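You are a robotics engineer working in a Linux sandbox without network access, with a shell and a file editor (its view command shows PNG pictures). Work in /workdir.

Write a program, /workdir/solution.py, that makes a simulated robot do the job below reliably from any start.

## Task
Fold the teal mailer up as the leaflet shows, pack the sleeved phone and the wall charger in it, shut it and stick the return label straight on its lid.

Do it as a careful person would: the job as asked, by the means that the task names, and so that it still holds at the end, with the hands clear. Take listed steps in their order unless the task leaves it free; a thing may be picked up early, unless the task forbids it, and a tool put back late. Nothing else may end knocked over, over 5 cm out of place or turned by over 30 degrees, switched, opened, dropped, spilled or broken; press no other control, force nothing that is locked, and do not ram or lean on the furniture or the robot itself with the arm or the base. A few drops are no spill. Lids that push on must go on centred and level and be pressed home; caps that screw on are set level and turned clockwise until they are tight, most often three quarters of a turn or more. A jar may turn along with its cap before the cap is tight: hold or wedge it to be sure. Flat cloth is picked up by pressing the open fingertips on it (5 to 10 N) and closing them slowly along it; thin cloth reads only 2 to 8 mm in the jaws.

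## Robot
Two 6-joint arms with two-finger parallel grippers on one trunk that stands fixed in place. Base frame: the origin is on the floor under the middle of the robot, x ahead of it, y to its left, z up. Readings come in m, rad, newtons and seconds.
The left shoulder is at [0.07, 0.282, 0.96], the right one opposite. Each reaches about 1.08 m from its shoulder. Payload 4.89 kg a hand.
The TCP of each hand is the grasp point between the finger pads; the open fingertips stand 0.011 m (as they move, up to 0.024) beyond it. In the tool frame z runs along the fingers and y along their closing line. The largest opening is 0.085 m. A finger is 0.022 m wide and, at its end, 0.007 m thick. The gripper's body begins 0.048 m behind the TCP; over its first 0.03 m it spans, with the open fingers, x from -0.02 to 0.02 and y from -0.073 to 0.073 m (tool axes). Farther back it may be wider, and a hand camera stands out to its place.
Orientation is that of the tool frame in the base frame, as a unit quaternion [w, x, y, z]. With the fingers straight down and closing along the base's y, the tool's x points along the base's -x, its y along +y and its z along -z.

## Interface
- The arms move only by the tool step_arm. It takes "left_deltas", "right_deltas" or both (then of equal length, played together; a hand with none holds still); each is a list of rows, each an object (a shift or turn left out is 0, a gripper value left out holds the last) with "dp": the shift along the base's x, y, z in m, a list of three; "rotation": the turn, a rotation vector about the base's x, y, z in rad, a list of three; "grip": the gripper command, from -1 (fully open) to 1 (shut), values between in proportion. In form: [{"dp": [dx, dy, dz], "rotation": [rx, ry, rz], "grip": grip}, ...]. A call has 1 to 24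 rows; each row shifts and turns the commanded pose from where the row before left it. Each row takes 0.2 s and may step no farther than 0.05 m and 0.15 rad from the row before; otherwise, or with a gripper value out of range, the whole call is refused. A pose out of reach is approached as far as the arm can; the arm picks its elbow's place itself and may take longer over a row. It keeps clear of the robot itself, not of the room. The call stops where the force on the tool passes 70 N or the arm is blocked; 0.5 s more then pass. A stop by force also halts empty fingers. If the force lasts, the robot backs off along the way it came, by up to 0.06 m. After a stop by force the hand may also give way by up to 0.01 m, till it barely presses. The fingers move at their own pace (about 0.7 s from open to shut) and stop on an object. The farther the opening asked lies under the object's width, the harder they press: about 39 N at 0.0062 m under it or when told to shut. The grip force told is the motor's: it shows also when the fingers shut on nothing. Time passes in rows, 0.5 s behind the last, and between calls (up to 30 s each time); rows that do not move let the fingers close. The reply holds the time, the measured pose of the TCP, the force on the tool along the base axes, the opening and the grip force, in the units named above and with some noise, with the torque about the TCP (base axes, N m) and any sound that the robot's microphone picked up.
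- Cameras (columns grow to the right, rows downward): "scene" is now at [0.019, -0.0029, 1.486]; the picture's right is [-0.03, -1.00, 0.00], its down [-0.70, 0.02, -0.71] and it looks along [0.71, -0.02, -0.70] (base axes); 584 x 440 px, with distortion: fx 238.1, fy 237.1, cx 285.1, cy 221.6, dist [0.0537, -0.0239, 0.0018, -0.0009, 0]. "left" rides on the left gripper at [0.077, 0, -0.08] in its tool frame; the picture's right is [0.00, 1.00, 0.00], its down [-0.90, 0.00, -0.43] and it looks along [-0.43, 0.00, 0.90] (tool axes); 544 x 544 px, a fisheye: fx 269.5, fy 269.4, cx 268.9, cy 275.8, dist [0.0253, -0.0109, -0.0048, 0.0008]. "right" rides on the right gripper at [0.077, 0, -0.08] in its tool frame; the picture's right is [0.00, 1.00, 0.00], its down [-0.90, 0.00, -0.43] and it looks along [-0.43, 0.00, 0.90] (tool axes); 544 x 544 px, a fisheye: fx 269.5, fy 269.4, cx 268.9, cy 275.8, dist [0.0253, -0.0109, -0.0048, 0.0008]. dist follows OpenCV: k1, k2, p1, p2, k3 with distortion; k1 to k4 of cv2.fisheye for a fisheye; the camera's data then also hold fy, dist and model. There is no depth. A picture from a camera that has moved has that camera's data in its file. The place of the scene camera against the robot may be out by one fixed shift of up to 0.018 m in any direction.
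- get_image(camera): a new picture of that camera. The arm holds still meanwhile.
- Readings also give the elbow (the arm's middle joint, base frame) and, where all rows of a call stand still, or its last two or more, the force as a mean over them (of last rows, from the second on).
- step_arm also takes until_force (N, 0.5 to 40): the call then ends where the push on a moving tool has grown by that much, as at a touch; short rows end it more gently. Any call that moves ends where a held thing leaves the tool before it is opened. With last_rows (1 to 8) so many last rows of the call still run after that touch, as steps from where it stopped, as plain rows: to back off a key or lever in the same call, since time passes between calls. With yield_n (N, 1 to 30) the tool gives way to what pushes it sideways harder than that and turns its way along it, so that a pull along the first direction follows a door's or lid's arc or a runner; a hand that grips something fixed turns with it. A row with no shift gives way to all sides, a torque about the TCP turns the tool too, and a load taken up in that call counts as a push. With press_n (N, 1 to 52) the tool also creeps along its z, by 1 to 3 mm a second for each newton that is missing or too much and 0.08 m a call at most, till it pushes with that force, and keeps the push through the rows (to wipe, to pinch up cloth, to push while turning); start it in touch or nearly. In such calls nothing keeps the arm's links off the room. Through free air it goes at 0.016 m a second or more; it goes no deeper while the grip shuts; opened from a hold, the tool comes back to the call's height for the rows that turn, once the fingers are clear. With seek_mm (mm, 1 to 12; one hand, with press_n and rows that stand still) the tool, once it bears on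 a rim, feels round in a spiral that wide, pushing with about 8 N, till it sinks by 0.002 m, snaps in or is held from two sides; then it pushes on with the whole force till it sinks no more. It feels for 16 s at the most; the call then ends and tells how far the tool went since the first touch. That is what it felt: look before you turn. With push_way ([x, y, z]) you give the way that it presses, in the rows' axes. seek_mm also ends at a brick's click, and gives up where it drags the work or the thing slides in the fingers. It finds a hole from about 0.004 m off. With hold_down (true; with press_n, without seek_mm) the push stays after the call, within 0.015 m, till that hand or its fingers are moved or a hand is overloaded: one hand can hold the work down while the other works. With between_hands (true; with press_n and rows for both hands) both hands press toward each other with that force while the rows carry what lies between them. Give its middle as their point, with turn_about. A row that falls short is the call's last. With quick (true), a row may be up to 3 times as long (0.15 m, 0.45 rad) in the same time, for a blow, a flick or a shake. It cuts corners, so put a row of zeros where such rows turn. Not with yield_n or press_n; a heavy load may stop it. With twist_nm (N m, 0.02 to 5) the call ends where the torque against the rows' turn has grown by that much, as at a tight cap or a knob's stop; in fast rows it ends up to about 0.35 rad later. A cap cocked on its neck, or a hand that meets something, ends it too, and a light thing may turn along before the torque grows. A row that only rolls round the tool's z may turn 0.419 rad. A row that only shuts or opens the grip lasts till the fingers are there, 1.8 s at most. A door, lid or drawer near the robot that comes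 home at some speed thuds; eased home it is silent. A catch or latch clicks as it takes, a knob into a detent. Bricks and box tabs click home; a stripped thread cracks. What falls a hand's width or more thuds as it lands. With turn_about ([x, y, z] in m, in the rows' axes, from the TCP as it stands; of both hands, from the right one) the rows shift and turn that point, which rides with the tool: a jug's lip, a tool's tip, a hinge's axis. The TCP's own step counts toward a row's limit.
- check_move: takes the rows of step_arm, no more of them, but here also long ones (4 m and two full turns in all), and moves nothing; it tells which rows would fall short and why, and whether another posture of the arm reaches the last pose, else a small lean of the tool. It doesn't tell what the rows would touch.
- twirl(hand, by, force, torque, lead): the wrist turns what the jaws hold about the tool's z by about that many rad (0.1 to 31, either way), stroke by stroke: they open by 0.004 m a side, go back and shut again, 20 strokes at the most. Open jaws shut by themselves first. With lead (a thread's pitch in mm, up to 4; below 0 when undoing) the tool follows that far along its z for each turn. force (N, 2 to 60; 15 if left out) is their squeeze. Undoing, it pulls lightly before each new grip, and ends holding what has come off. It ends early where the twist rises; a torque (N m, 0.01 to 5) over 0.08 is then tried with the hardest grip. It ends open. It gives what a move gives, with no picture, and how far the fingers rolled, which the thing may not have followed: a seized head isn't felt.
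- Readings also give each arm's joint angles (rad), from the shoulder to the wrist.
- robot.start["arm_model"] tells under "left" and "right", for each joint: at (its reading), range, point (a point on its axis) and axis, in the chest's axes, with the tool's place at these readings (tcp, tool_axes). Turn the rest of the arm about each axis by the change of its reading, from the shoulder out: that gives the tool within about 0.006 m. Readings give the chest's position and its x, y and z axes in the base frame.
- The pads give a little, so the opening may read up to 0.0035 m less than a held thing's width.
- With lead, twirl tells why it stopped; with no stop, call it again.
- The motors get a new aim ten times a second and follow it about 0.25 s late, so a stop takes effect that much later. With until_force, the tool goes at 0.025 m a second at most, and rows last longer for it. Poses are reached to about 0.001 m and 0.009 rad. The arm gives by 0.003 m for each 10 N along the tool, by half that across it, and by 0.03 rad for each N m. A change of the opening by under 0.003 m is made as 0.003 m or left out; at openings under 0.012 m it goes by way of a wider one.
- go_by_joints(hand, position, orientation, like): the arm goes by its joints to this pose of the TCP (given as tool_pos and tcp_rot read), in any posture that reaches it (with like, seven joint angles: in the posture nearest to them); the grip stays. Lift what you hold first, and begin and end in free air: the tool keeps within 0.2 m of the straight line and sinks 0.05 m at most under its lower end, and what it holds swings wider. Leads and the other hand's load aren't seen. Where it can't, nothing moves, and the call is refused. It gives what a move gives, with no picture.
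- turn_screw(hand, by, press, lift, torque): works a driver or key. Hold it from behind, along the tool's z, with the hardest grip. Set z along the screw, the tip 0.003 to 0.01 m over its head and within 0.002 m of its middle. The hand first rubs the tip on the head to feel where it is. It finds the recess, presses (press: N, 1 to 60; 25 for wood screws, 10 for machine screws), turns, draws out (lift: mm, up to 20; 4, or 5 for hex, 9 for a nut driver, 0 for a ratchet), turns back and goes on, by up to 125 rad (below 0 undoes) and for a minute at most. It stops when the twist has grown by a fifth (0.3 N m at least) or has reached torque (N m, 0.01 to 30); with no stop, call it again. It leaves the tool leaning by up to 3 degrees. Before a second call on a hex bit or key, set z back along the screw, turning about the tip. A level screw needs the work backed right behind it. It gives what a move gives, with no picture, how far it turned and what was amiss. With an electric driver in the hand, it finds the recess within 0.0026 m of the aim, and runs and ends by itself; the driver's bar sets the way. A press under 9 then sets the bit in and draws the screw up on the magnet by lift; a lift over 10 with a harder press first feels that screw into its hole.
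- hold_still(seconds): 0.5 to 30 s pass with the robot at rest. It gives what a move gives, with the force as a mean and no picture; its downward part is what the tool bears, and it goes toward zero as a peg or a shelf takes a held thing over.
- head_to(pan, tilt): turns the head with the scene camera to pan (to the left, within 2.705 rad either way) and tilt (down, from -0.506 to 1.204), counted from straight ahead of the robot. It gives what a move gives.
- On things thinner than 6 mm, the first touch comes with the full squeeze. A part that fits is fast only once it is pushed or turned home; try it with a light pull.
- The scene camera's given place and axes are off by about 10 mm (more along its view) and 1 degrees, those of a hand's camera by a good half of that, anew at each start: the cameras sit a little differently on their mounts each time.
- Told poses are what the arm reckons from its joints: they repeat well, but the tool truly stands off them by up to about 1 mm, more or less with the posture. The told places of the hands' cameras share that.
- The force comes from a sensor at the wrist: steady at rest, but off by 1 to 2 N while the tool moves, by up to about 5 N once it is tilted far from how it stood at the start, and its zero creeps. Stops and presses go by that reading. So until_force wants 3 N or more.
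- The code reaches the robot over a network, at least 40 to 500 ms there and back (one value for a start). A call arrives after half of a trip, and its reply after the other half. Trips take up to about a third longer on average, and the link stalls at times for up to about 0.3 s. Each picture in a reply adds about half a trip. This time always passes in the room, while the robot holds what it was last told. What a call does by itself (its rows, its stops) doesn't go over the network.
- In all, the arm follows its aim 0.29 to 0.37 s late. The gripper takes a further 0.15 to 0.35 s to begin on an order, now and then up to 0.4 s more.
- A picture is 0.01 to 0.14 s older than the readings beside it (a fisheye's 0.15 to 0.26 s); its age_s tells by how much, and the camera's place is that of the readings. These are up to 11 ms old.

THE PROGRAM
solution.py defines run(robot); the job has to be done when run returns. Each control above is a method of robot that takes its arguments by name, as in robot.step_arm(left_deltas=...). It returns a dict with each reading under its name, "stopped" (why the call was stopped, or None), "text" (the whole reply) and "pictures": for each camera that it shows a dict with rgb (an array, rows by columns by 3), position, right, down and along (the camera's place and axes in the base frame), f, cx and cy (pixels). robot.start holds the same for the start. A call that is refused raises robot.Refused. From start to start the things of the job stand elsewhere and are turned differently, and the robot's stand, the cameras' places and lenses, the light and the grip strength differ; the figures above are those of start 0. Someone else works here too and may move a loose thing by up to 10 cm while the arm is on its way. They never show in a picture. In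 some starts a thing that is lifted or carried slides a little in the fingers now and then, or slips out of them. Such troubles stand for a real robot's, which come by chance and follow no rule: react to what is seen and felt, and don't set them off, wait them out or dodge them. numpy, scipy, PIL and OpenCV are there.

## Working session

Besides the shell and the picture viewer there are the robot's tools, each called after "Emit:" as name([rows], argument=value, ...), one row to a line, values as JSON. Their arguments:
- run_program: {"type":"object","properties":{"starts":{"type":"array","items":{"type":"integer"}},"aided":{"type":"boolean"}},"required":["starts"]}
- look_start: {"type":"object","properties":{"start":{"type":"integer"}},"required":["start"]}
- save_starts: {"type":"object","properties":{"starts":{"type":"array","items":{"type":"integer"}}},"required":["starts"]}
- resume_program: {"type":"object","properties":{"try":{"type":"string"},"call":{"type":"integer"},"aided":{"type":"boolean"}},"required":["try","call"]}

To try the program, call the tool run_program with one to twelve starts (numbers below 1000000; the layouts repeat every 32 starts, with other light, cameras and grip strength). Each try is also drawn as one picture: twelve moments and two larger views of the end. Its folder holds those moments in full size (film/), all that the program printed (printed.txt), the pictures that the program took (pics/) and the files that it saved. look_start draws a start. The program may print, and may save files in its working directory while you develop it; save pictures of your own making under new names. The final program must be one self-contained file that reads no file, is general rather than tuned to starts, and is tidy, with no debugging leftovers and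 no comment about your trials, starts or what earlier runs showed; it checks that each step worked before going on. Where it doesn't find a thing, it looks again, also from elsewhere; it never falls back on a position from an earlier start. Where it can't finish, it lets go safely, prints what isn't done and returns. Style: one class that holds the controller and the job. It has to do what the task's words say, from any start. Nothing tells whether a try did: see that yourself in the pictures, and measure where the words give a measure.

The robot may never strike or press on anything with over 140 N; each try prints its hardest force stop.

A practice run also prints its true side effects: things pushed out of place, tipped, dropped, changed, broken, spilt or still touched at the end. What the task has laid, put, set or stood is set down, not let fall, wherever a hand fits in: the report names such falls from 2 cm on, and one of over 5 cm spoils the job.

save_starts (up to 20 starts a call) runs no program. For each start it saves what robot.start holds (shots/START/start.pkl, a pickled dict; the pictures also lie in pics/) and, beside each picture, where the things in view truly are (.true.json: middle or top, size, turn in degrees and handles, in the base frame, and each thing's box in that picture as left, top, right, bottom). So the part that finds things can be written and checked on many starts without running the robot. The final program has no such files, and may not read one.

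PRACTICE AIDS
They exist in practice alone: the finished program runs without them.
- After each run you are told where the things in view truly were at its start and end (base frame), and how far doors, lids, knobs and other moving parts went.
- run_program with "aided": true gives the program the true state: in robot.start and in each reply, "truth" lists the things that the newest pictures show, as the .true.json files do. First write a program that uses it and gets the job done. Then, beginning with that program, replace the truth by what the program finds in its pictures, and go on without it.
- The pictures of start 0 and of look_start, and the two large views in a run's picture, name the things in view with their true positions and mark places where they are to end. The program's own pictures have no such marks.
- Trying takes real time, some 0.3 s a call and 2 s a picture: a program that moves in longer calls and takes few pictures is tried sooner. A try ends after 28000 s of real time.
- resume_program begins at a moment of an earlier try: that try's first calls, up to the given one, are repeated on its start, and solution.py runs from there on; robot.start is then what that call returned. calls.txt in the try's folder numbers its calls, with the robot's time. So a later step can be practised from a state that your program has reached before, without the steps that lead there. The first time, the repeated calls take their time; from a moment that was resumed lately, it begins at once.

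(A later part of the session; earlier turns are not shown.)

View /workdir/v/a.png

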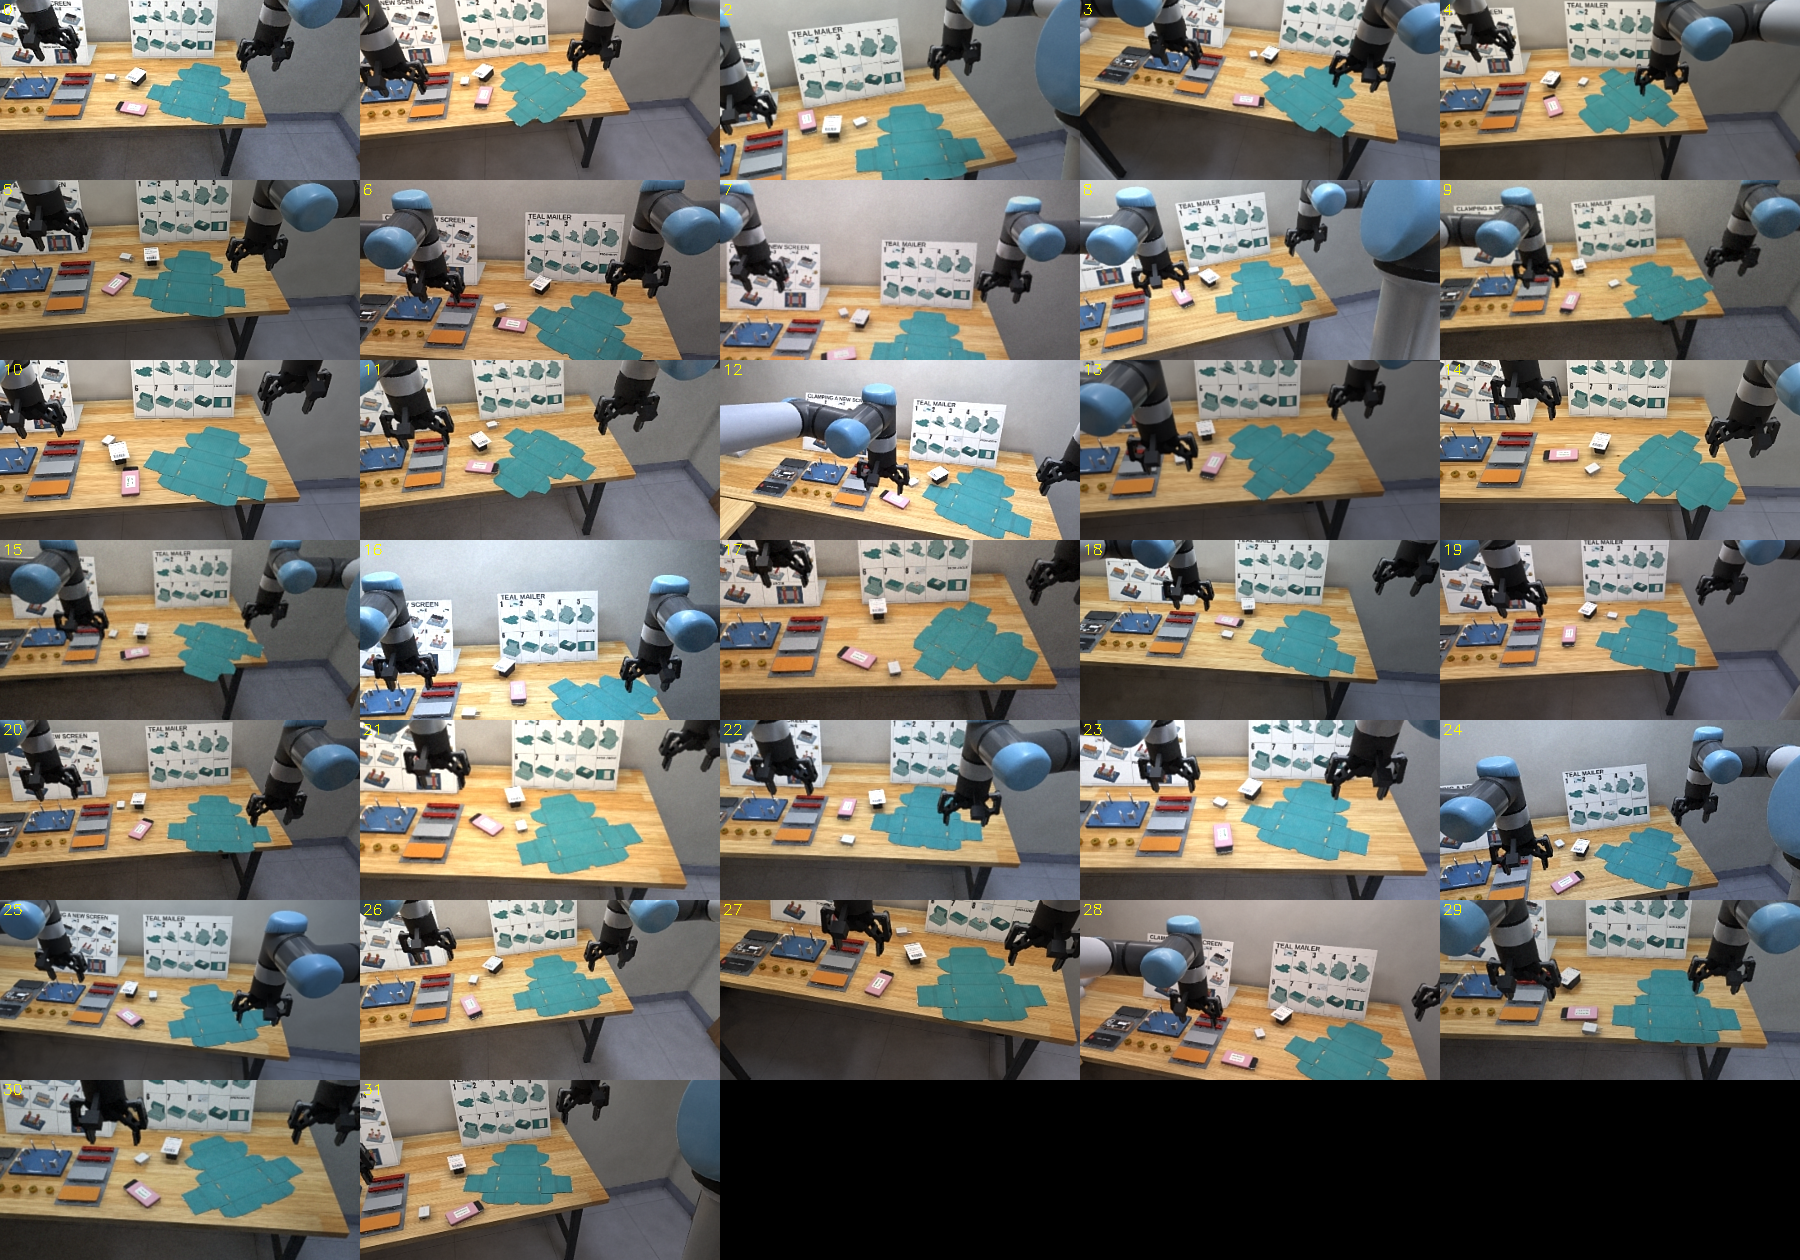

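View /workdir/v/b.png

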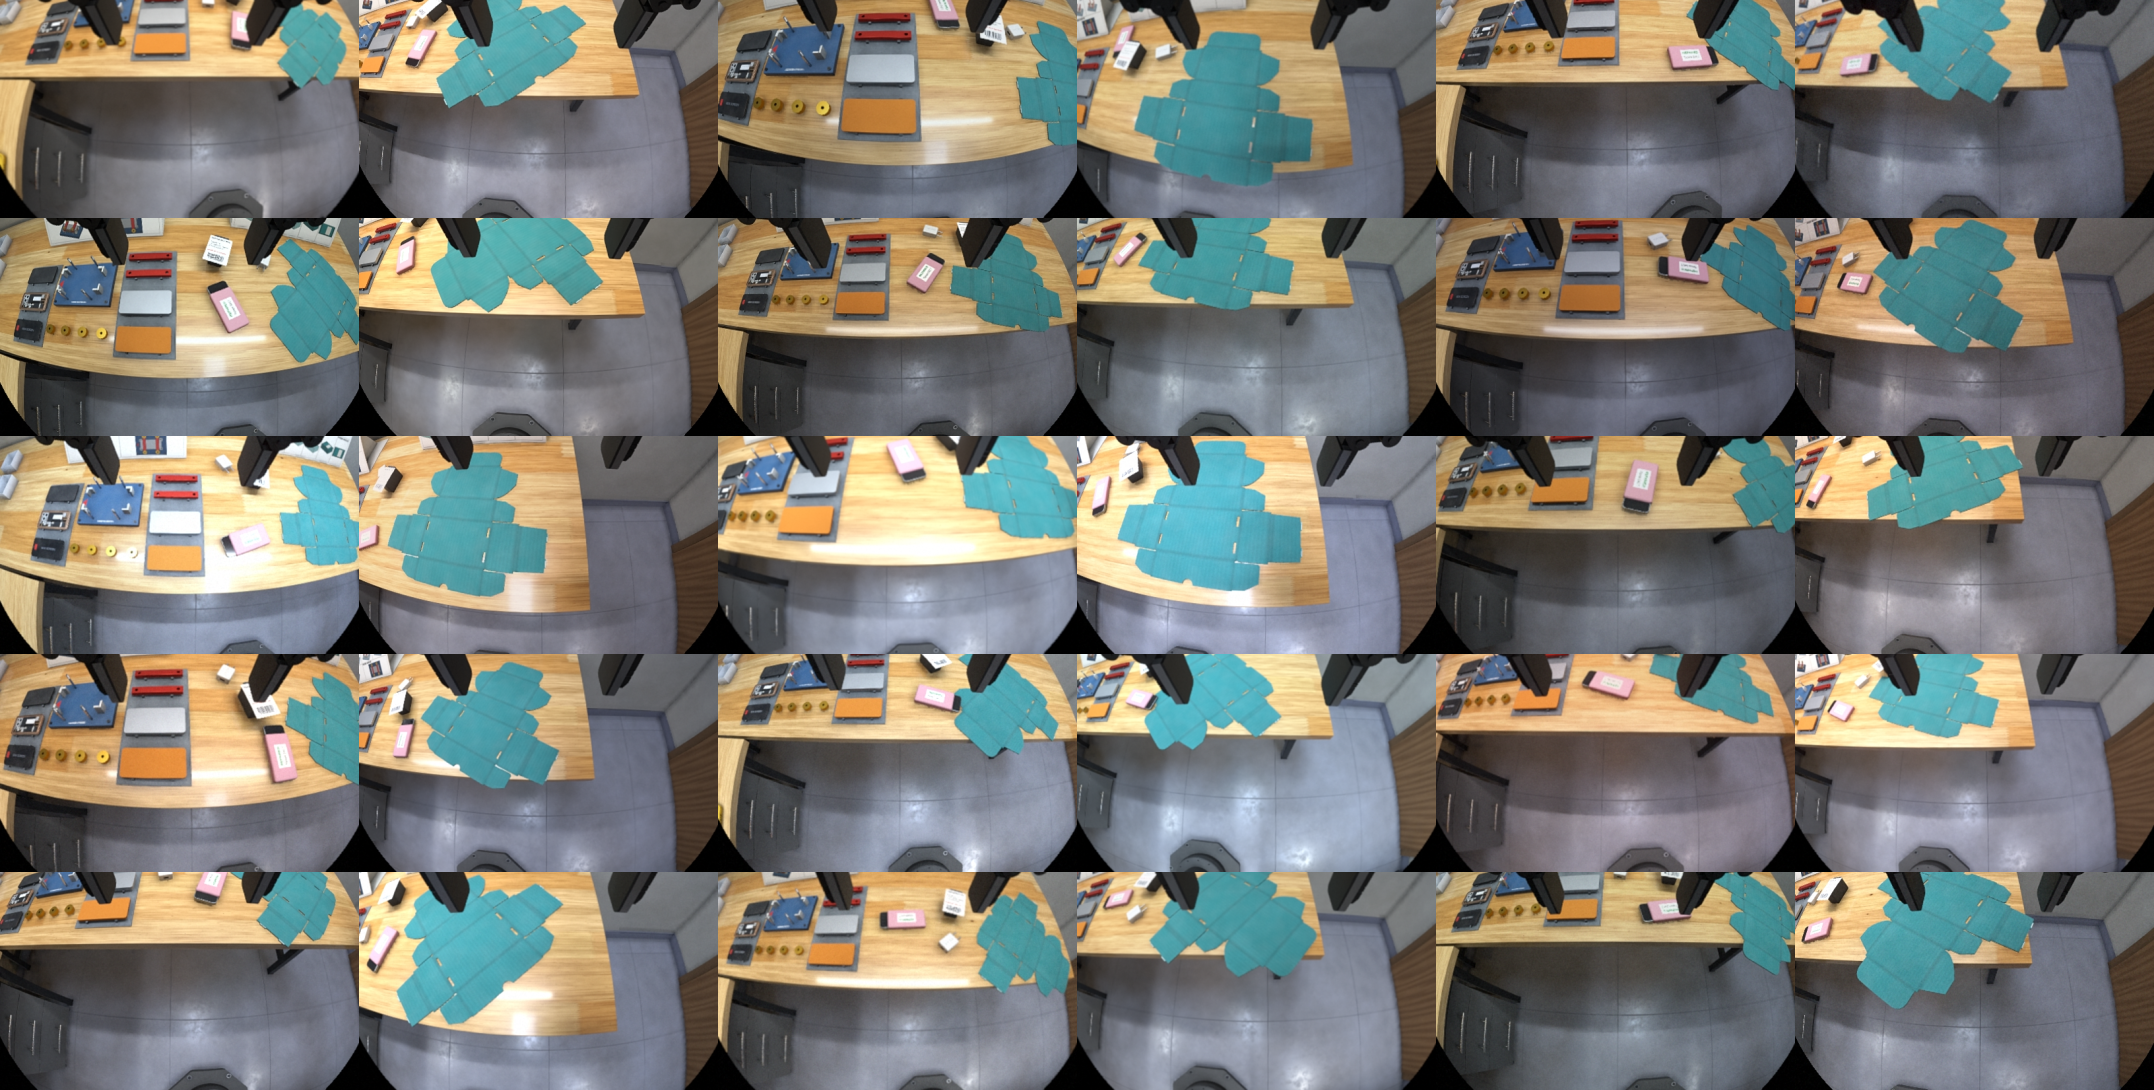

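```bash
cd /workdir; cat dev/lsim.py dev/lt.py dev/t1.py dev/t2.py dev/kin.py dev/geo.py
```

```text
"""A local stand-in for the simulated robot: floating compliant grippers, the blank with plastic creases."""
import numpy as np, mujoco, pickle, copy, cv2, sys, os
sys.path.insert(0,'/workdir/dev')
from scipy.spatial.transform import Rotation as Rot
from geo import PANELS
from kin import ik
import cam as camlib
from layouts import layout
H=('left','right'); ZT=0.74; ROOT=0.13
LONG={'F':'front wall','B':'back wall','Lid':'lid','Tuck':'tuck flap'}
for s_,S_ in (('left','l'),('right','r')):
    for a_,b_ in (('front ear','FE'),('back ear','BE'),('outer wall','O'),('wall top','T'),('inner wall','I'),('lid wing','W')): LONG[S_+b_]=s_+' '+a_
CLEN=dict(F=169,B=169,Lid=154,Tuck=142,FE=53,BE=53,O=105,T=105,I=98,W=90)
def fm(a): return ' '.join('%.5f'%x for x in np.ravel(a))
def build(L):
    meshes=[]
    def mesh(n,V): meshes.append(f'<mesh name="{n}" vertex="{fm(np.array(V)/1000)}"/>'); return n
    def prism(n,poly,z0,z1): return mesh(n,[(x,y,z) for x,y in poly for z in(z0,z1)])
    def panel(n,org):
        p=PANELS[n]; o=np.array(p.get('pt',(0,0)),float); out=''
        poly=np.array(p['poly'],float)
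        g=f'<geom name="c_{n}" class="card" type="mesh" mesh="{prism("m"+n,poly-o,-1.5,1.5)}"/>'
        if n=='base' or n[-1] in 'OT' or n in('F','B','Lid'):
            c=(poly.min(0)+poly.max(0))/2-o; h=(poly.max(0)-poly.min(0))/2
            g=f'<geom name="c_{n}" class="card" type="box" pos="{fm([*c/1000,0])}" size="{fm([*h/1000,.0015])}"/>'
        kids=''.join(panel(k,o) for k,q in PANELS.items() if q['parent']==n)
        if n=='base': return f'<body name="base" pos="{fm([*L["box"][:2],ZT+.0015])}" euler="0 0 {L["box"][2]}"><freejoint/>{g}{kids}</body>'
        rng='-10 125' if n[-1] in 'TI' else '-100 162' if n in('F','B') else '-100 178'
        return f'<body name="{n}" pos="{fm([*(o-org)/1000,0])}"><joint name="j{n}" axis="{p["ax"][0]} {p["ax"][1]} 0" stiffness="1" damping="0.002" frictionloss="{0.03*CLEN.get(n,CLEN.get(n[1:]))/169}" solreffriction="0.002 1" solimpfriction="0.999 0.9999 0.001" armature="2e-5" range="{rng}"/>{g}{kids}</body>'
    def hand(h):
        out=f'<body name="{h}" gravcomp="1"><inertial pos="0 0 0" mass="1" diaginertia="0.004 0.004 0.004"/>'
        for i,a in enumerate(('1 0 0','0 1 0','0 0 1')): out+=f'<joint name="{h}s{i}" type="slide" axis="{a}" stiffness="2200" damping="250"/>'
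        out+=f'<joint name="{h}b" type="ball" stiffness="33" damping="3"/><body name="{h}tcp" pos="0 0 {ROOT}" gravcomp="1">'
        out+=f'<geom name="{h}_palm" class="g" type="box" pos="0 0 -.063" size=".019 .025 .015"/><geom name="{h}_body" class="g" type="cylinder" pos="0 0 -.112" size=".0385 .034"/><geom name="{h}_wrist" class="g" type="cylinder" pos="0 0 -.22" size=".042 .075"/>'
        out+=f'<geom name="{h}_cam" class="g" type="box" pos=".079 0 -.086" size=".014 .018 .014" group="1"/><geom name="{h}_bracket" class="g" type="box" pos=".055 0 -.11" size=".025 .012 .012" group="1"/>'
        for k,e in(('a',0),('b',180)):
            J=np.array([0,50.2,-33.5])
            fol=mesh(h+k+'fol',np.array([(s*x,y,z) for s in(1,-1) for x,y,z in((11.1,47,6),(11.1,51,5),(11.5,56.5,-6),(13.5,73.2,-40),(13.5,68,-45),(13.5,46,-37),(12,46,-26))])-J)
            out+=f'''<body euler="0 0 {e}" gravcomp="1"><body pos="0 .0132 -.0775" gravcomp="1"><joint name="{h}{k}1" class="f" range="0 45.6"/><geom name="{h}_link{k}" class="g" type="box" pos="0 .0185 .022" euler="-40.06 0 0" size=".0195 .005 .033"/>
            <body pos="0 .037 .044" gravcomp="1"><joint name="{h}{k}2" class="f"/><geom name="{h}_pad{k}" class="g" type="box" pos="0 -.00445 .025" size=".0105 .00325 .018" friction="0.9"/><geom name="{h}_fol{k}" class="g" type="mesh" mesh="{fol}"/></body></body>
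            <body pos="0 .0306 -.0835" gravcomp="1"><joint name="{h}{k}3" class="f"/><geom name="{h}_outer{k}" class="g" type="capsule" fromto="0 .0315 -.0038 0 .0376 .0435" size=".007"/><geom name="{h}_drv{k}" class="g" type="capsule" fromto="0 0 0 0 .0315 -.0038" size=".008"/></body></body>'''
        return out+'</body></body>'
    eq=''.join(f'<joint joint1="{h}{a}" joint2="{h}a1" polycoef="0 {c} 0 0 0" solref="0.003 1" solimp=".99 .999 .001"/>' for h in H for a,c in(('a2',-1),('a3',1),('b1',1),('b2',-1),('b3',1)))
    ex,ey=L['edge']
    def item(n,size,m,c): return f'<body name="{n}" pos="{fm([*L[n][:2],ZT+size[2]/2])}" euler="0 0 {L[n][2]}"><freejoint/><geom name="{n}" type="box" size="{fm(np.array(size)/2)}" mass="{m}" rgba="{c} 1" contype="8" conaffinity="15"/></body>'
    bodies=panel('base',None)+hand('left').replace('class="g"','class="g" contype="2" conaffinity="13"')+hand('right').replace('class="g"','class="g" contype="4" conaffinity="11"')
    return f'''<mujoco><option timestep="0.001" integrator="implicitfast" cone="elliptic" impratio="10"><flag multiccd="enable"/></option>
    <default><geom solref="0.004 1" solimp=".95 .99 .001" friction="0.45" contype="1" conaffinity="15"/>
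    <default class="card"><geom density="170" rgba=".2 .55 .55 1" friction="0.35"/></default><default class="g"><geom mass="0.02" rgba=".15 .15 .16 1" friction="0.35"/></default>
    <default class="f"><joint axis="1 0 0" armature="0.002" damping="0.05"/></default></default>
    <asset>{"".join(meshes)}</asset><worldbody><geom name="table" type="box" pos="{fm([ex+.3,ey+.8,ZT-.015])}" size=".3 .8 .015" rgba=".85 .68 .4 1"/>
    <geom name="floor" type="box" pos="0 0 -.1" size="4 4 .1" rgba=".45 .45 .52 1"/>
    <geom name="leaflet" type="box" pos="{fm([ex+.4875,ey+.355,.88])}" euler="0 20.5 0" size=".002 .2125 .15" rgba=".95 .95 .95 1"/>
    <geom name="block" type="box" pos="{fm([*L['block'][:2],ZT+.026])}" euler="0 0 {L['block'][2]}" size=".02 .033 .026" rgba=".2 .2 .25 1"/>
    {bodies}{item('phone',(.126,.059,.017),.2,'.8 .5 .6')}{item('charger',(.064,.036,.022),.05,'.95 .95 .95')}</worldbody>
    <equality>{eq}</equality><actuator>{"".join(f'<position name="{h}" joint="{h}a1" kp="120" kv="2" forcerange="-4.4 4.4"/>' for h in H)}</actuator></mujoco>'''
def q_of_w(w): return np.radians(40.06)-np.arcsin((w/2-0.0055)/0.0575)
def w_of_q(q): return 2*(0.0055+0.0575*np.sin(np.radians(40.06)-q))
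def segdist(a,b,c,d):
    t=np.linspace(0,1,12)[:,None]; P=a+(b-a)*t; e=d-c; u=np.clip((P-c)@e/(e@e),0,1)[:,None]; return np.linalg.norm(P-c-u*e,axis=1).min()
LIM=np.array([[-2.97,2.97],[-1.66,1.95],[.035,2.86],[-1.15,4.76],[-2.97,2.97],[-3.05,3.05]])
class Refused(Exception): pass
class Robot:
    Refused=Refused
    def __init__(s,k=0,setf=1.0,box=None,camerr=0,seed=0):
        T=layout(k); pad=T.get('orange silicone pad',{'centre':[0.707,0.423]})['centre']
        g=lambda n:[*T[n]['centre'][:2],T[n]['yaw']]
        lb=g('return label'); a=np.radians(lb[2]); blk=[lb[0]-np.sin(a)*.0175,lb[1]+np.cos(a)*.0175,lb[2]]
        s.L=dict(edge=(pad[0]-.077,pad[1]-.8),box=box or g('teal mailer'),phone=g('sleeved phone'),charger=g('wall charger'),block=blk,label=lb)
        s.m=m=mujoco.MjModel.from_xml_string(build(s.L)); s.d=mujoco.MjData(m); s.setf=setf
        s.st=pickle.load(open(f'/workdir/shots/{k}/start.pkl','rb'))
        s.names=[n for n in PANELS if n!='base']; s.jid=np.array([m.joint('j'+n).id for n in s.names]); s.qa=m.jnt_qposadr[s.jid]
        s.len=np.array([CLEN.get(n,CLEN.get(n[1:])) for n in s.names])/169; s.tm=np.zeros(len(s.names)); s.c=s.tm+.54; s.t0=s.tm*0
        s.p={};s.R={};s.w={};s.wa={};s.worst={};s.touch={};s.film=[];s.film_dt=None;s.next_film=0;s.latched={}
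        for h in H:
            q=s.st[h+'_tcp_rot']; s.p[h]=np.array(s.st[h+'_tool_pos']); s.R[h]=Rot.from_quat([*q[1:],q[0]]).as_matrix(); s.w[h]=s.wa[h]=.085
            s.aim(h,s.p[h],s.R[h]); a=m.joint(h+'s0').qposadr[0]; s.d.qpos[a:a+7]=m.qpos_spring[a:a+7]
        rng=np.random.default_rng(seed); s.cerr={h:(rng.normal(size=3)*.003*camerr,rng.normal(size=3)*.005*camerr) for h in H+('scene',)}
        s.pictures=False; s.tick(5); s.start=s.reply(None); s.start['arm_model']=s.st['arm_model']; s.start['pictures']=s.st['pictures']
    def aim(s,h,p,R):
        a=s.m.joint(h+'s0').qposadr[0]; q=Rot.from_matrix(R).as_quat(); s.m.qpos_spring[a:a+7]=[*(p-R[:,2]*ROOT),q[3],*q[:3]]
    def tick(s,n=1):
        m,d=s.m,s.d
        for i in range(n):
            th=np.degrees(d.qpos[s.qa]); rev=np.sign(th)!=np.sign(s.t0+1e-9)
            s.tm=np.maximum(s.tm,np.abs(th)); on=np.abs(th)>s.tm-8; s.c+=on*(.62-s.c)*.02/2.5
            full=np.maximum(s.c*s.setf*(np.abs(th)-10)-12,0)*np.sign(th); sb=np.maximum(s.tm-np.maximum(s.c*s.setf*(s.tm-10)-12,0),10)
            s.t0=np.where((np.abs(full)>np.abs(s.t0))&(np.abs(th)>=s.tm-8),full,s.t0); s.t0=np.clip(s.t0,th-sb,th+sb)
            m.jnt_stiffness[s.jid]=s.len*np.interp(s.tm,[10,45,130],[.14,.19,.17])/np.radians(sb); m.qpos_spring[s.qa]=np.radians(s.t0)
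            for S in 'lr':
                i3=[s.names.index(S+x) for x in 'OTI']
                if abs(th[i3[0]]-90)<4 and th[i3[1]]+th[i3[2]]>176 and S not in s.latched: s.latched[S]=d.time; s.sound=True
                if S in s.latched: m.jnt_stiffness[s.jid[i3]]=8; m.qpos_spring[s.qa[i3]]=np.pi/2
            for j,h in enumerate(H):
                s.wa[h]+=np.clip(s.w[h]-s.wa[h],-.0024,.0024); d.ctrl[j]=q_of_w(s.wa[h])+(.05 if s.wa[h]<1e-4 else 0)
            mujoco.mj_step(m,d,nstep=20)
            for c in range(d.ncon):
                a,b=sorted((m.geom(d.contact.geom1[c]).name,m.geom(d.contact.geom2[c]).name),key=lambda x:not x.startswith(H)) if int(d.time*50)%3==0 else ('','')
                if a.startswith(H):
                    f=np.zeros(6); mujoco.mj_contactForce(m,d,c,f); k=(a.rstrip('ab') if 'cam' not in a else a,b.rstrip('ab') if b.startswith(H) else b); s.touch[k]=max(s.touch.get(k,0),f[0])
            if s.film_dt and d.time>=s.next_film: s.film.append((d.time,d.qpos.copy())); s.next_film=d.time+s.film_dt
    def pose(s,h): b=s.d.body(h+'tcp'); return b.xpos.copy(),b.xmat.reshape(3,3).copy()
    def force(s,h):
        j=s.m.joint(h+'s0'); a=j.qposadr[0]; v=j.dofadr[0]; return s.d.qfrc_constraint[v:v+3].copy()
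    def check(s):
        caps={}
        for h in H:
            p,R=s.p[h],s.R[h]; q,L,k=ik(h,p,R); q[3]=(q[3]+1.3)%(2*np.pi)-1.3
            def note(n,v): s.worst[n]=max(s.worst.get(n,-9),v)
            note(h+' stretch',L); note(h+' limit',np.max(np.maximum(LIM[:,0]-q,q-LIM[:,1]))); note(h+' sing',abs(np.cos(q[4])))
            note(h+' trunk',.22-min(k['w1'][0],k['w1b'][0],k['w2'][0]))
            caps[h]=[(k['elbow']+k['l']*.127,k['w1'],.045),(k['w1'],k['w1b']-k['l']*.02,.05),(k['w1b'],k['w2'],.05),(k['w2']-R[:,2]*.02,p-R[:,2]*.1,.043)]
            for a,b,r in caps[h]:
                P=a+(b-a)*np.linspace(0,1,8)[:,None]; note(h+' table',-(np.hypot(np.maximum(s.L['edge'][0]-P[:,0],0),np.maximum(P[:,2]-ZT,0))-r).min())
        note('arms',-min(segdist(a,b,c,d)-r-t for a,b,r in caps['left'] for c,d,t in caps['right']))
    def report(s):
        w=s.worst; bad=[f'{k} {v:.2f}' for k,v in w.items() if v>(.985 if 'stretch' in k else .95 if 'sing' in k else -.08 if 'limit' in k else -.015)]
        out=' '.join(f'{a[0]}.{a.split("_")[1]}-{b[2:] if b[:2]=="c_" else b}:{f:.0f}' for (a,b),f in s.touch.items() if f>.05)+(' !! '+', '.join(bad) if bad else ''); s.worst={}; s.touch={}; return out
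    def angles(s): return dict(zip(s.names,np.degrees(s.d.qpos[s.qa])))
    def truth(s):
        out=[]
        for n,b in(('teal mailer','base'),('sleeved phone','phone'),('wall charger','charger')):
            B=s.d.body(b); R=B.xmat.reshape(3,3); out.append(dict(name=n,centre=list(B.xpos),yaw=np.degrees(np.arctan2(R[1,0],R[0,0])),tilt=np.degrees(np.arccos(min(1,R[2,2])))))
        out.append(dict(name='return label',centre=[*s.L['label'][:2],.7925],yaw=s.L['label'][2]))
        out.append(dict(name='orange silicone pad',centre=[s.L['edge'][0]+.077,s.L['edge'][1]+.8,.753],yaw=-90))
        return dict(things=out+[dict(name='teal mailer '+LONG[n],now=a) for n,a in s.angles().items()])
    def reply(s,stopped):
        r=dict(stopped=stopped,text=stopped or '',clock=s.d.time,truth=s.truth())
        if getattr(s,'sound',0): r['text']+='\nsound: a click'; s.sound=False
        for h in H:
            p,R=s.pose(h); q=Rot.from_matrix(R).as_quat(); r[h+'_tool_pos']=p; r[h+'_tcp_rot']=np.array([q[3],*q[:3]]); r[h+'_contact_force']=s.force(h)
            r[h+'_opening']=max(0,w_of_q(s.d.joint(h+'a1').qpos[0])); r[h+'_finger_force']=abs(s.d.actuator(h).force[0])/.113; r[h+'_moment']=np.zeros(3)
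            j=ik(h,p,R)[0]; r[h+'_joint angles']=np.insert(j,2,0)
        return r
    def step_arm(s,left_deltas=None,right_deltas=None,until_force=None,quick=False):
        rows={h:r for h,r in zip(H,(left_deltas,right_deltas)) if r is not None}; n=len(next(iter(rows.values()))); k=3 if quick else 1
        if not 1<=n<=24 or any(len(r)!=n for r in rows.values()): raise Refused('row count')
        for r in rows.values():
            for x in r:
                if np.linalg.norm(x.get('dp',0))>.05*k+1e-9 or np.linalg.norm(x.get('rotation',0))>.15*k+1e-9 or abs(x.get('grip',0))>1: raise Refused('row too long')
        s.tick(5); f0={h:s.force(h) for h in H}; stopped=None
        for i in range(n):
            st={h:(s.p[h].copy(),s.R[h].copy(),np.array(r[i].get('dp',[0,0,0.])),np.array(r[i].get('rotation',[0,0,0.]))) for h,r in rows.items()}; N=10
            for h,r in rows.items():
                if 'grip' in r[i]:
                    s.w[h]=(1-r[i]['grip'])/2*.085
                    if not st[h][2].any() and not st[h][3].any(): N=max(N,int(abs(s.w[h]-s.wa[h])/.0024)+10)
                if until_force: N=max(N,int(np.linalg.norm(st[h][2])/.025/.02))
            for j in range(1,N+1):
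                for h,(p,R,dp,dr) in st.items():
                    s.p[h]=p+dp*j/N; s.R[h]=Rot.from_rotvec(dr*j/N).as_matrix()@R; s.aim(h,s.p[h],s.R[h])
                s.tick()
                for h,(p,R,dp,dr) in st.items():
                    if np.linalg.norm(s.force(h))>70: stopped='the force on the tool passed 70 N'
                    if until_force and dp.any() and -(s.force(h)-f0[h])@dp/np.linalg.norm(dp)>until_force: stopped='touch: the push has grown'
                if stopped: break
            s.check()
            if stopped: break
        s.tick(25); return s.reply(stopped)
    def hold_still(s,seconds): s.tick(int(seconds/.02)+5); return s.reply(None)
    def render(s,pos,dirs,group=None,maxd=5):
        n=len(dirs); gid=np.zeros(n,np.int32); dist=np.zeros(n); nor=np.zeros(3*n)
        mujoco.mj_multiRay(s.m,s.d,np.array(pos,float),np.ascontiguousarray(dirs).ravel(),group,1,-1,gid,dist,nor,n,maxd)
        nor=nor.reshape(-1,3); sh=.62+.3*nor[:,2]-.14*nor[:,0]+.08*nor[:,1]
        return np.where(gid[:,None]<0,.6,s.m.geom_rgba[gid,:3]*(sh[:,None]+.15))*255,gid,dist
    def get_image(s,camera):
        s.tick(10); c=dict(s.st['pictures'][camera])
        if camera!='scene':
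            p,R=s.pose(camera); c.update(position=p+R@[.077,0,-.08],right=R@[0,1,0.],down=R@[-.9024,0,-.431],along=R@[-.431,0,.9024])
        if s.pictures:
            dp,dr=s.cerr[camera]; A=np.column_stack([c['right'],c['down'],c['along']]); A2=A@Rot.from_rotvec(dr).as_matrix()
            t=dict(c,position=c['position']+A@dp,right=A2[:,0],down=A2[:,1],along=A2[:,2]); h,w=c['rgb'].shape[:2]
            uv=np.stack(np.meshgrid(np.arange(w),np.arange(h)),-1).reshape(-1,2); rgb=s.render(t['position'],camlib.ray(t,uv),np.array([1,0,1,1,1,1],np.uint8))[0]
            c['rgb']=cv2.GaussianBlur(np.clip(rgb,0,255).reshape(h,w,3).astype(np.uint8),(0,0),.7)
        return dict(pictures={camera:c},truth=s.truth(),text='')
    def view(s,az=-60,el=35,dist=.75,size=330,at=None,fov=.36):
        B=s.d.body('base'); at=B.xpos+[0,0,.06] if at is None else at; a,e=np.radians([az,el])
        f=np.array([np.cos(a)*np.cos(e),-np.sin(a)*np.cos(e),-np.sin(e)]); r=np.cross(f,[0,0,1]); r/=np.linalg.norm(r); u=np.cross(f,r)
        g=np.linspace(-fov,fov,size); X,Y=np.meshgrid(g,g*.8); D=f+X[...,None]*r+Y[...,None]*u; D=D[np.linspace(0,size-1,int(size*.8)).astype(int)]; D/=np.linalg.norm(D,axis=-1,keepdims=True)
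        rgb,gid,dist=s.render(at-f*dist,D.reshape(-1,3)); rgb=rgb.reshape(*D.shape); gid=gid.reshape(D.shape[:2])
        dark=s.m.geom_rgba[gid,0]<.16; rgb[dark]*=2.4
        ed=(gid!=np.roll(gid,1,0))|(gid!=np.roll(gid,1,1)); rgb[ed]*=.45; return np.clip(rgb,0,255).astype(np.uint8)
    def sheet(s,path,frames=None,n=12,cols=4,views=((-35,30),),**kw):
        fr=frames or [s.film[i] for i in np.linspace(0,len(s.film)-1,min(n,len(s.film))).astype(int)]; keep=s.d.qpos.copy(); ims=[]
        for t,q in fr:
            s.d.qpos[:]=q; mujoco.mj_kinematics(s.m,s.d); mujoco.mj_comPos(s.m,s.d)
            for az,el in views:
                im=s.view(az,el,**kw); cv2.putText(im,str(t) if isinstance(t,str) else '%.1f'%t,(3,14),0,.5,(255,0,0),1); ims.append(im)
        s.d.qpos[:]=keep; mujoco.mj_forward(s.m,s.d); ims+=[ims[0]*0]*(-len(ims)%cols)
        cv2.imwrite(path,np.vstack([np.hstack(ims[i:i+cols]) for i in range(0,len(ims),cols)])[...,::-1])
    def save(s,path):
        pickle.dump(dict({k:getattr(s,k) for k in('tm','c','t0','p','R','w','wa','latched')},qpos=s.d.qpos.copy(),time=s.d.time),open(path,'wb'))
    def load(s,path):
        k=pickle.load(open(path,'rb')); s.d.qpos[:]=k.pop('qpos'); s.d.time=k.pop('time'); s.__dict__.update(k)
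        for h in H: s.aim(h,s.p[h],s.R[h])
        s.tick(3); s.start=dict(s.start,**s.reply(None))
if __name__=='__main__':
    import time
    r=Robot(0); t=time.time()
    r.step_arm(right_deltas=[dict(dp=[.015,.015,-.025],grip=1)]*10); print(time.time()-t,r.d.time,r.reply(None)['right_opening'],r.report())
    r.sheet('/workdir/v/a.png',[(0,r.d.qpos.copy())],views=((-35,30),(0,20),(60,40),(0,89)),size=450); print(time.time()-t)
import sys,glob; sys.path.insert(0,'/workdir/dev')
from lsim import *
def code(): return ''.join(open(f).read() for f in sorted(glob.glob('/workdir/src/*.py')))
def make(k=0,y=None,state=None,over=37,**kw):
    ns={}; exec(compile(code(),'sol','exec'),ns)
    box=None
    if y is not None:
        pad=layout(k)['orange silicone pad']['centre']; box=[pad[0]-.077+over/1000,y,-90]
    r=Robot(k,box=box,**kw)
    if state: r.load('/workdir/v/%s.pkl'%state)
    j=ns['Dev'](r); j.true_frame()
    for h in H: j.aim[h]=ns['Way'](r.p[h]*1000+r.R[h][:,2]*ns['overhang'](r.w[h]*1000),r.R[h],r.w[h]*1000)
    return r,j,ns
from lt import *
k=int(sys.argv[1]); y=float(sys.argv[2])
r,j,ns=make(k,y=y,over=16)
f=j.fold_rest
def g(): r.save('/workdir/v/s1_%d.pkl'%k); print('-----'); j.frames.clear(); f()
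j.fold_rest=g
j.fold_walls()
r.save('/workdir/v/s2_%d.pkl'%k)
r.sheet('/workdir/v/a.png',j.frames[:6]+j.frames[-6:],cols=4,views=((-25,25),),size=400)
from lt import *
r,j,ns=make(0,y=-0.15,over=16,state='s1_0')
j.fold_rest(); r.save('/workdir/v/s2_0.pkl'); j.frames.clear()
j.pack('phone'); j.pack('charger'); j.find_box(); r.save('/workdir/v/s3_0.pkl')
j.shut_lid()
r.sheet('/workdir/v/a.png',[j.frames[i] for i in (3,4,5,11)]+j.frames[-8:],cols=4,views=((-60,25),),size=400,dist=.6)
import numpy as np
from scipy.spatial.transform import Rotation as Rot
A2,A3,D4,D5,D6=0.425,0.392,0.134,0.1,0.242
def rv(v): return Rot.from_rotvec(v).as_matrix()
def ik(h,p,R):
    """joint angles (6) in the start's posture, stretch of the arm (1 = straight), key points"""
    s=1 if h=='left' else -1
    base=np.array([0.06,0.42*s,0.96]); w=p-R[:,2]*D6; d=w-base
    r=np.hypot(d[0],d[1]); head=np.arctan2(d[1],d[0])+s*np.arcsin(min(1,D4/r))
    f=np.array([np.cos(head),np.sin(head),0]); l=np.array([-f[1],f[0],0]); up=np.array([0,0,1.])
    z=R[:,2]; a=np.cross(z,l); a/=np.linalg.norm(a)     # wrist-2 axis: forward when the tool points down
    tilt=np.arctan2(-a[2],a@f)
    w1=w-a*D5; u=(w1-base)@f; v=w1[2]-0.96; L=np.hypot(u,v)
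    c=np.clip((L*L-A2*A2-A3*A3)/(2*A2*A3),-1,1); q4=np.arccos(c)
    q2=np.arctan2(u,v)-np.arctan2(A3*np.sin(q4),A2+A3*c)
    q5=q2+q4-tilt; q6=np.arccos(np.clip(-s*(z@l),-1,1))
    x=-R[:,0]; q7=-s*np.arctan2(x@np.cross(-z,a),x@a)*-1
    elbow=base+f*A2*np.sin(q2)+up*A2*np.cos(q2)
    pts=dict(base=base,elbow=elbow,w1=w1+l*s*0.127,w1b=w1,w2=w,flange=w+z*0.1,l=l*s)
    return np.array([-s*head,q2,q4,q5,q6,q7]),L/(A2+A3),pts
if __name__=='__main__':
    import pickle
    for k in (0,3,8):
        d=pickle.load(open(f'/workdir/shots/{k}/start.pkl','rb'))
        for h in('left','right'):
            q=d[h+'_tcp_rot'];R=Rot.from_quat([q[1],q[2],q[3],q[0]]).as_matrix()
            j,L,pts=ik(h,np.array(d[h+'_tool_pos']),R); print(h,j.round(3),d[h+'_joint angles'],pts['elbow'].round(3),d[h+'_elbow'],pts['w1'].round(3),d['arm_model'][h]['point'][4])
import numpy as np
# name: parent, point on the crease, axis (positive = folding up and in), outline (mm, flat blank)
def rect(x0,x1,y0,y1): return [(x0,y0),(x1,y0),(x1,y1),(x0,y1)]
PANELS={'base':dict(parent=None,poly=rect(-88,88,-52.5,52.5))}
def add(n,parent,pt,ax,poly): PANELS[n]=dict(parent=parent,pt=pt,ax=ax,poly=poly)
add('F','base',(0,-52.5),(-1,0),rect(-84.7,84.7,-110,-52.5))
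add('B','base',(0,52.5),(1,0),rect(-84.7,84.7,52.5,111))
add('Lid','B',(0,111),(1,0),rect(-77,77,111,212))
add('Tuck','Lid',(0,212),(1,0),[(-71,212),(71,212),(71,248),(67,258),(57,263),(-57,263),(-67,258),(-71,248)])
for S,s in(('l',-1),('r',1)):
    m=lambda P:[(s*x,y) for x,y in P]
    ear=[(87.3,55.5),(128,55.5),(131.5,59),(131.5,93),(110,107),(87.3,108)]
    add(S+'FE','F',(s*84.7,0),(0,-s),m([(x,-y) for x,y in ear]))
    add(S+'BE','B',(s*84.7,0),(0,-s),m(ear))
    add(S+'O','base',(s*88,0),(0,-s),m(rect(88,146.5,-52.5,52.5)))
    add(S+'T',S+'O',(s*146.5,0),(0,-s),m(rect(146.5,153,-52.5,52.5)))
    add(S+'I',S+'T',(s*153,0),(0,-s),m([(153,-49),(209,-46),(209,46),(153,49)]))
    add(S+'W','Lid',(s*77,0),(0,-s),m([(77,113),(92,116),(108,127),(119,141),(125,155),(125,187),(77,204)]))
```

```bash
cd /workdir; cut -c1-170 runs/038_start0/printed.txt | head -60; cd dev; python3 layouts.py | cut -c1-120
```

```text
173.4 #5 forked: B=88 F=88 lBE=88 rT=93 lFE=89 rW=6 rO=90 rI=86 rFE=89 Lid=1 box(0 0 y0 t0) l(-20 6 6)F(-5 -6 49)w0 r(38 56 180)F(-1 0 0)w5
176.2 #6 flap over: Lid=-45 Tuck=94 box(0 0 y0 t0) l(-20 6 6)F(-5 -5 49)w0 r(38 127 128)F(1 5 9)w7
179.5 #7 flap: Lid=-18 Tuck=40 box(-0 1 y0 t0) l(-20 7 6)F(-2 -4 49)w0 r(38 72 217)F(-1 1 -0)w24
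183.7 #11 behind:  box(0 0 y0 t0) l(-20 6 6)F(-3 -4 49)w0 r(117 95 94)F(1 0 1)w0
189.2 #12 wing over: B=84 rW=172 Lid=-29 box(0 0 y0 t0) l(-20 6 6)F(-2 -2 49)w0 r(49 77 101)F(-0 -2 1)w0
192.8 #13 wing: B=88 rW=91 Lid=-11 box(0 0 y0 t0) l(-20 6 6)F(-2 -2 49)w0 r(155 19 133)F(0 -0 0)w0
196.4 #16 resync left [ 1.2 -0.7 13.6]:  box(-1 -2 y0 t0) l(-171 -11 156)F(2 -0 1)w0 r(171 -10 171)F(-0 -0 0)w0
203.2 #19 ready: rW=89 Lid=-10 box(2 7 y4 t0) l(-235 -49 -23)F(2 -1 1)w0 r(21 6 6)F(-1 -3 28)w0
208.0 #20 up: lO=81 lT=7 lI=6 box(2 7 y4 t0) l(-99 -8 105)F(1 -1 1)w0 r(21 6 6)F(-1 -3 28)w0
212.9 #21 over: lBE=90 lFE=90 lO=90 lT=99 lI=10 box(2 7 y4 t0) l(-44 -8 52)F(1 -1 2)w0 r(21 6 6)F(-0 -2 28)w0
215.3 #22 raised: lBE=88 lFE=89 lI=1 box(2 7 y4 t0) l(-190 -20 131)F(2 -0 0)w0 r(21 6 6)F(-0 -3 28)w0
219.3 #24 raised: lBE=90 lFE=90 lT=54 lI=2 box(0 0 y0 t0) l(-74 -3 67)F(-1 -1 -0)w56 r(19 -2 6)F(-1 -2 28)w0
223.4 #25 half: lT=99 lI=52 box(1 -0 y0 t0) l(-73 -3 17)F(2 -0 2)w33 r(19 -2 6)F(-0 -2 28)w0
225.7 #26 shut: lT=72 lI=108 box(1 -0 y0 t0) l(-84 -4 18)F(6 2 -8)w10 r(19 -2 6)F(0 -3 28)w0
   >> heard: click, click
227.3 #27 clicked: B=89 lT=80 lI=100 box(1 -0 y0 t0) l(-84 -3 16)F(-2 -5 19)w10 r(19 -2 6)F(-0 -1 27)w0
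233.6 #29 pressed: lT=94 lI=86 box(1 -0 y0 t0) l(-81 -3 63)F(-0 -3 22)w0 r(19 -2 6)F(-1 -1 27)w0
234.8 #30 locked: lFE=89 box(1 -0 y0 t0) l(-84 -10 100)F(1 0 -1)w0 r(19 -2 6)F(-0 -3 28)w0
240.1 #32 behind:  box(0 0 y0 t0) l(-117 88 100)F(1 0 2)w0 r(18 -2 6)F(-1 -3 28)w0
245.7 #33 wing over: B=87 lBE=89 Lid=-25 lW=172 box(0 1 y0 t0) l(-48 69 103)F(1 -3 -1)w0 r(18 -1 6)F(-1 -2 28)w0
249.2 #34 wing: B=89 Lid=-11 lW=91 box(0 1 y0 t0) l(-155 10 131)F(2 -1 1)w0 r(18 -1 6)F(-0 -2 28)w0
251.2 #37 drawn in: B=90 F=89 lBE=90 Lid=-9 box(0 45 y2 t0) l(-155 10 131)F(2 -0 1)w0 r(21 45 6)F(0 -5 14)w0
grip phone 12.91 (array([0.3, 1. , 0. ]), np.float64(59.0), np.float64(74.10082679903483), np.float64(0.7542059121521607))
261.6 #42 at phone: lW=90 rBE=90 box(0 0 y0 t0) l(-265 37 14)F(0 1 -0)w81 r(162 -75 170)F(-1 1 1)w0
263.1 #43 gripped:  box(0 0 y0 t0) l(-266 38 8)F(-0 1 -0)w59 r(162 -75 170)F(-1 0 1)w0
264.9 #44 lifted:  box(0 0 y0 t0) phone(-305 54 139 y157 t0) l(-266 37 138)F(0 1 -2)w59 r(162 -75 170)F(-1 0 1)w0
271.8 #46 over the floor: lW=91 box(12 1 y-1 t0) phone(4 -2 35 y0 t14) l(-37 -2 44)F(1 0 -1)w59 r(162 -75 170)F(-0 0 1)w0
272.9 #47 down:  box(12 3 y-1 t0) phone(4 -2 24 y0 t14) l(-37 -2 33)F(0 0 -1)w59 r(162 -75 170)F(-0 0 1)w0
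274.3 #48 let go: B=89 Lid=-12 lW=90 rBE=89 box(11 4 y-2 t0) phone(3 -1 11 y1 t0) l(-37 -2 35)F(1 0 -0)w64 r(162 -75 170)F(-0 0 1)w0
276.6 #49 packed: Lid=-11 box(11 4 y-2 t0) l(-137 -37 163)F(1 0 -0)w64 r(162 -75 171)F(-1 0 1)w0
grip charger 13.84 (array([-0.1, -1. ,  0. ]), np.float64(36.0), np.float64(55.053873016831055), np.float64(0.924707372284069))
280.5 #53 at charger:  box(0 0 y0 t0) l(-404 244 9)F(0 0 0)w58 r(154 -73 171)F(-1 0 1)w0
281.9 #54 gripped:  box(0 0 y0 t0) l(-404 244 5)F(0 1 1)w36 r(154 -73 171)F(-1 1 1)w0
283.6 #55 lifted:  box(0 0 y0 t0) charg(-404 243 141 y-13 t0) l(-404 243 136)F(1 0 -1)w36 r(154 -73 171)F(-0 1 1)w0
288.1 #56 over the floor:  box(0 0 y0 t0) charg(1 -1 38 y0 t3) l(1 -1 34)F(1 1 -0)w36 r(154 -73 171)F(0 1 1)w0
   >> stopped in row 2 (left hand): the force on the tool changed by as much as was asked; the commanded pose now lies on the row's line, as far along as the tool got
289.6 #57 down:  box(0 0 y0 t0) charg(1 -1 33 y0 t3) l(1 -1 28)F(1 1 1)w36 r(154 -73 171)F(0 0 1)w0
291.0 #58 let go:  box(0 0 y0 t0) charg(1 -1 31 y0 t0) l(1 -2 29)F(1 0 0)w41 r(154 -73 171)F(0 1 1)w0
293.4 #59 packed:  box(0 0 y0 t0) l(-100 -36 153)F(1 -0 -0)w41 r(154 -73 171)F(-1 1 1)w0
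296.4 #63 behind:  box(0 0 y0 t0) l(-93 6 58)F(0 -3 21)w0 r(-0 99 141)F(1 1 0)w0
300.8 #64 lid down: B=91 Lid=64 box(0 0 y0 t0) l(-93 6 58)F(1 -2 21)w0 r(1 -17 96)F(-0 2 2)w0
303.5 #65 lid free: Lid=34 box(0 0 y0 t0) l(-93 6 58)F(0 -3 22)w0 r(-0 35 184)F(-0 1 0)w0
305.9 #69 astride: rFE=90 Lid=52 Tuck=46 rBE=90 box(0 0 y0 t0) l(-93 6 58)F(0 -2 21)w0 r(-0 -26 116)F(1 1 1)w54
308.3 #70 steered: B=88 rFE=89 Lid=65 Tuck=115 box(0 0 y1 t0) l(-93 6 58)F(1 -1 21)w0 r(-1 -24 92)F(-1 -4 3)w34
309.6 #71 entered: Lid=76 Tuck=114 box(0 1 y1 t0) l(-93 6 58)F(1 -2 21)w0 r(-1 -29 77)F(0 -4 2)w33
315.2 #74 shut: B=91 rFE=90 Lid=92 Tuck=88 rBE=89 box(0 1 y1 t0) l(-93 6 58)F(1 -2 21)w0 r(-0 -48 50)F(0 -0 7)w57
316.9 #75 let go:  box(0 1 y1 t0) l(-93 6 58)F(0 -2 21)w0 r(-1 -48 127)F(-1 0 -0)w56
320.7 #82 clear:  box(0 1 y1 t0) l(-170 -10 171)F(2 -0 1)w0 r(170 -10 169)F(-0 1 1)w0
326.6 #83 later:  box(0 1 y1 t0) l(-170 -10 171)F(2 -0 1)w0 r(170 -10 169)F(0 1 1)w0
 0 edge 0.63 right -0.377 |   129   268 -109 |    83   534   75 |   277   642  -97 |   248   527 -120
 1 edge 0.63 right -0.477 |   121   305  -53 |   130   586  169 |   247   669   -4 |   257   586 -124
 2 edge 0.58 right -0.577 |    86   304  -97 |   338   658 -174 |   284   462  -73 |   253   570 -101
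 3 edge 0.63 right -0.327 |   115   338 -126 |    56   550  -85 |   348   597 -154 |   338   518 -110
 4 edge 0.58 right -0.377 |   211   251   36 |   160   607   22 |   289   485  152 |   293   623 -110
 5 edge 0.63 right -0.477 |   108   350 -103 |   173   624  -35 |   327   591 -109 |   292   487  -88
 6 edge 0.58 right -0.427 |   129   323 -120 |   155   585   82 |   244   632  -64 |   366   485 -119
 7 edge 0.58 right -0.377 |   140   294  -95 |   121   622  107 |   360   652 -149 |   299   568 -103
 8 edge 0.58 right -0.527 |   140   257  -94 |   230   592 -161 |   395   540   94 |   291   470  -62
 9 edge 0.68 right -0.477 |   110   193  -69 |    90   629  166 |   199   429  -63 |   311   603  -72
10 edge 0.58 right -0.427 |   115   290 -115 |    94   539    3 |   310   628  -31 |   197   581  -77
11 edge 0.63 right -0.527 |   170   317   43 |   112   587 -107 |   381   530  -74 |   235   589  -61
12 edge 0.63 right -0.427 |   155   298 -107 |   124   622   70 |   246   557  -40 |   283   457 -129
13 edge 0.63 right -0.477 |   162   268  -47 |   155   549  159 |   206   666   11 |   322   576  -79
14 edge 0.63 right -0.427 |   162   250  140 |   187   617   93 |   118   489  -50 |   220   472 -105
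15 edge 0.73 right -0.477 |   159   185   62 |    77   572  100 |   224   677  -15 |   196   544  -98
16 edge 0.68 right -0.477 |   132   234 -145 |   241   506 -177 |   140   665  -94 |   368   562 -121
17 edge 0.58 right -0.477 |   209   264  145 |   107   604   61 |    60   483   12 |   322   539  -84
18 edge 0.63 right -0.377 |   122   267 -109 |   266   577 -102 |   175   579   78 |   351   502  -82
19 edge 0.58 right -0.477 |   109   279 -109 |   190   609  179 |   321   416   70 |   332   525 -119
20 edge 0.68 right -0.527 |    89   276  -98 |   135   594  -31 |   309   690   -1 |   291   605  -99
21 edge 0.58 right -0.427 |   145   301  -73 |   213   629   55 |   212   506   18 |   334   537  -73
22 edge 0.63 right -0.377 |   156   311  -96 |   237   632  177 |    62   603   79 |   269   509  -78
23 edge 0.58 right -0.477 |   165   342 -111 |   108   606 -169 |   285   640   60 |   326   524 -117
24 edge 0.63 right -0.527 |   154   266 -127 |   101   578  -61 |   350   615   26 |   261   516 -115
25 edge 0.63 right -0.327 |   129   251  -71 |   100   620 -124 |   247   555 -168 |   251   663  -94
26 edge 0.58 right -0.477 |   125   260  -84 |    96   642 -158 |   244   640  163 |   312   547 -126
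27 no pad ['teal mailer', 'sleeved phone', 'teal mailer inside', 'wall charger', 'return label', 'teal mailer front wall
27 edge 0.63 right -0.377 |   119   280  -77 |    99   621  -13 |   414   603  -71 |   246   526  -62
28 edge 0.58 right -0.377 |   158   268 -112 |    96   622  -94 |   253   588   30 |   353   512 -117
29 no pad ['teal mailer', 'sleeved phone', 'teal mailer inside', 'wall charger', 'return label', 'teal mailer right fron
29 edge 0.63 right -0.377 |    94   223  -90 |    90   547   92 |    20   494  -99 |   242   608 -118
30 no pad ['teal mailer', 'sleeved phone', 'teal mailer inside', 'wall charger', 'return label', 'teal mailer front wall
30 edge 0.63 right -0.377 |   121   226  -59 |    47   557   50 |   213   575  -37 |   240   475  -98
31 edge 0.63 right -0.477 |   157   313 -105 |    52   526  -71 |    91   660    0 |   290   536  -83
```

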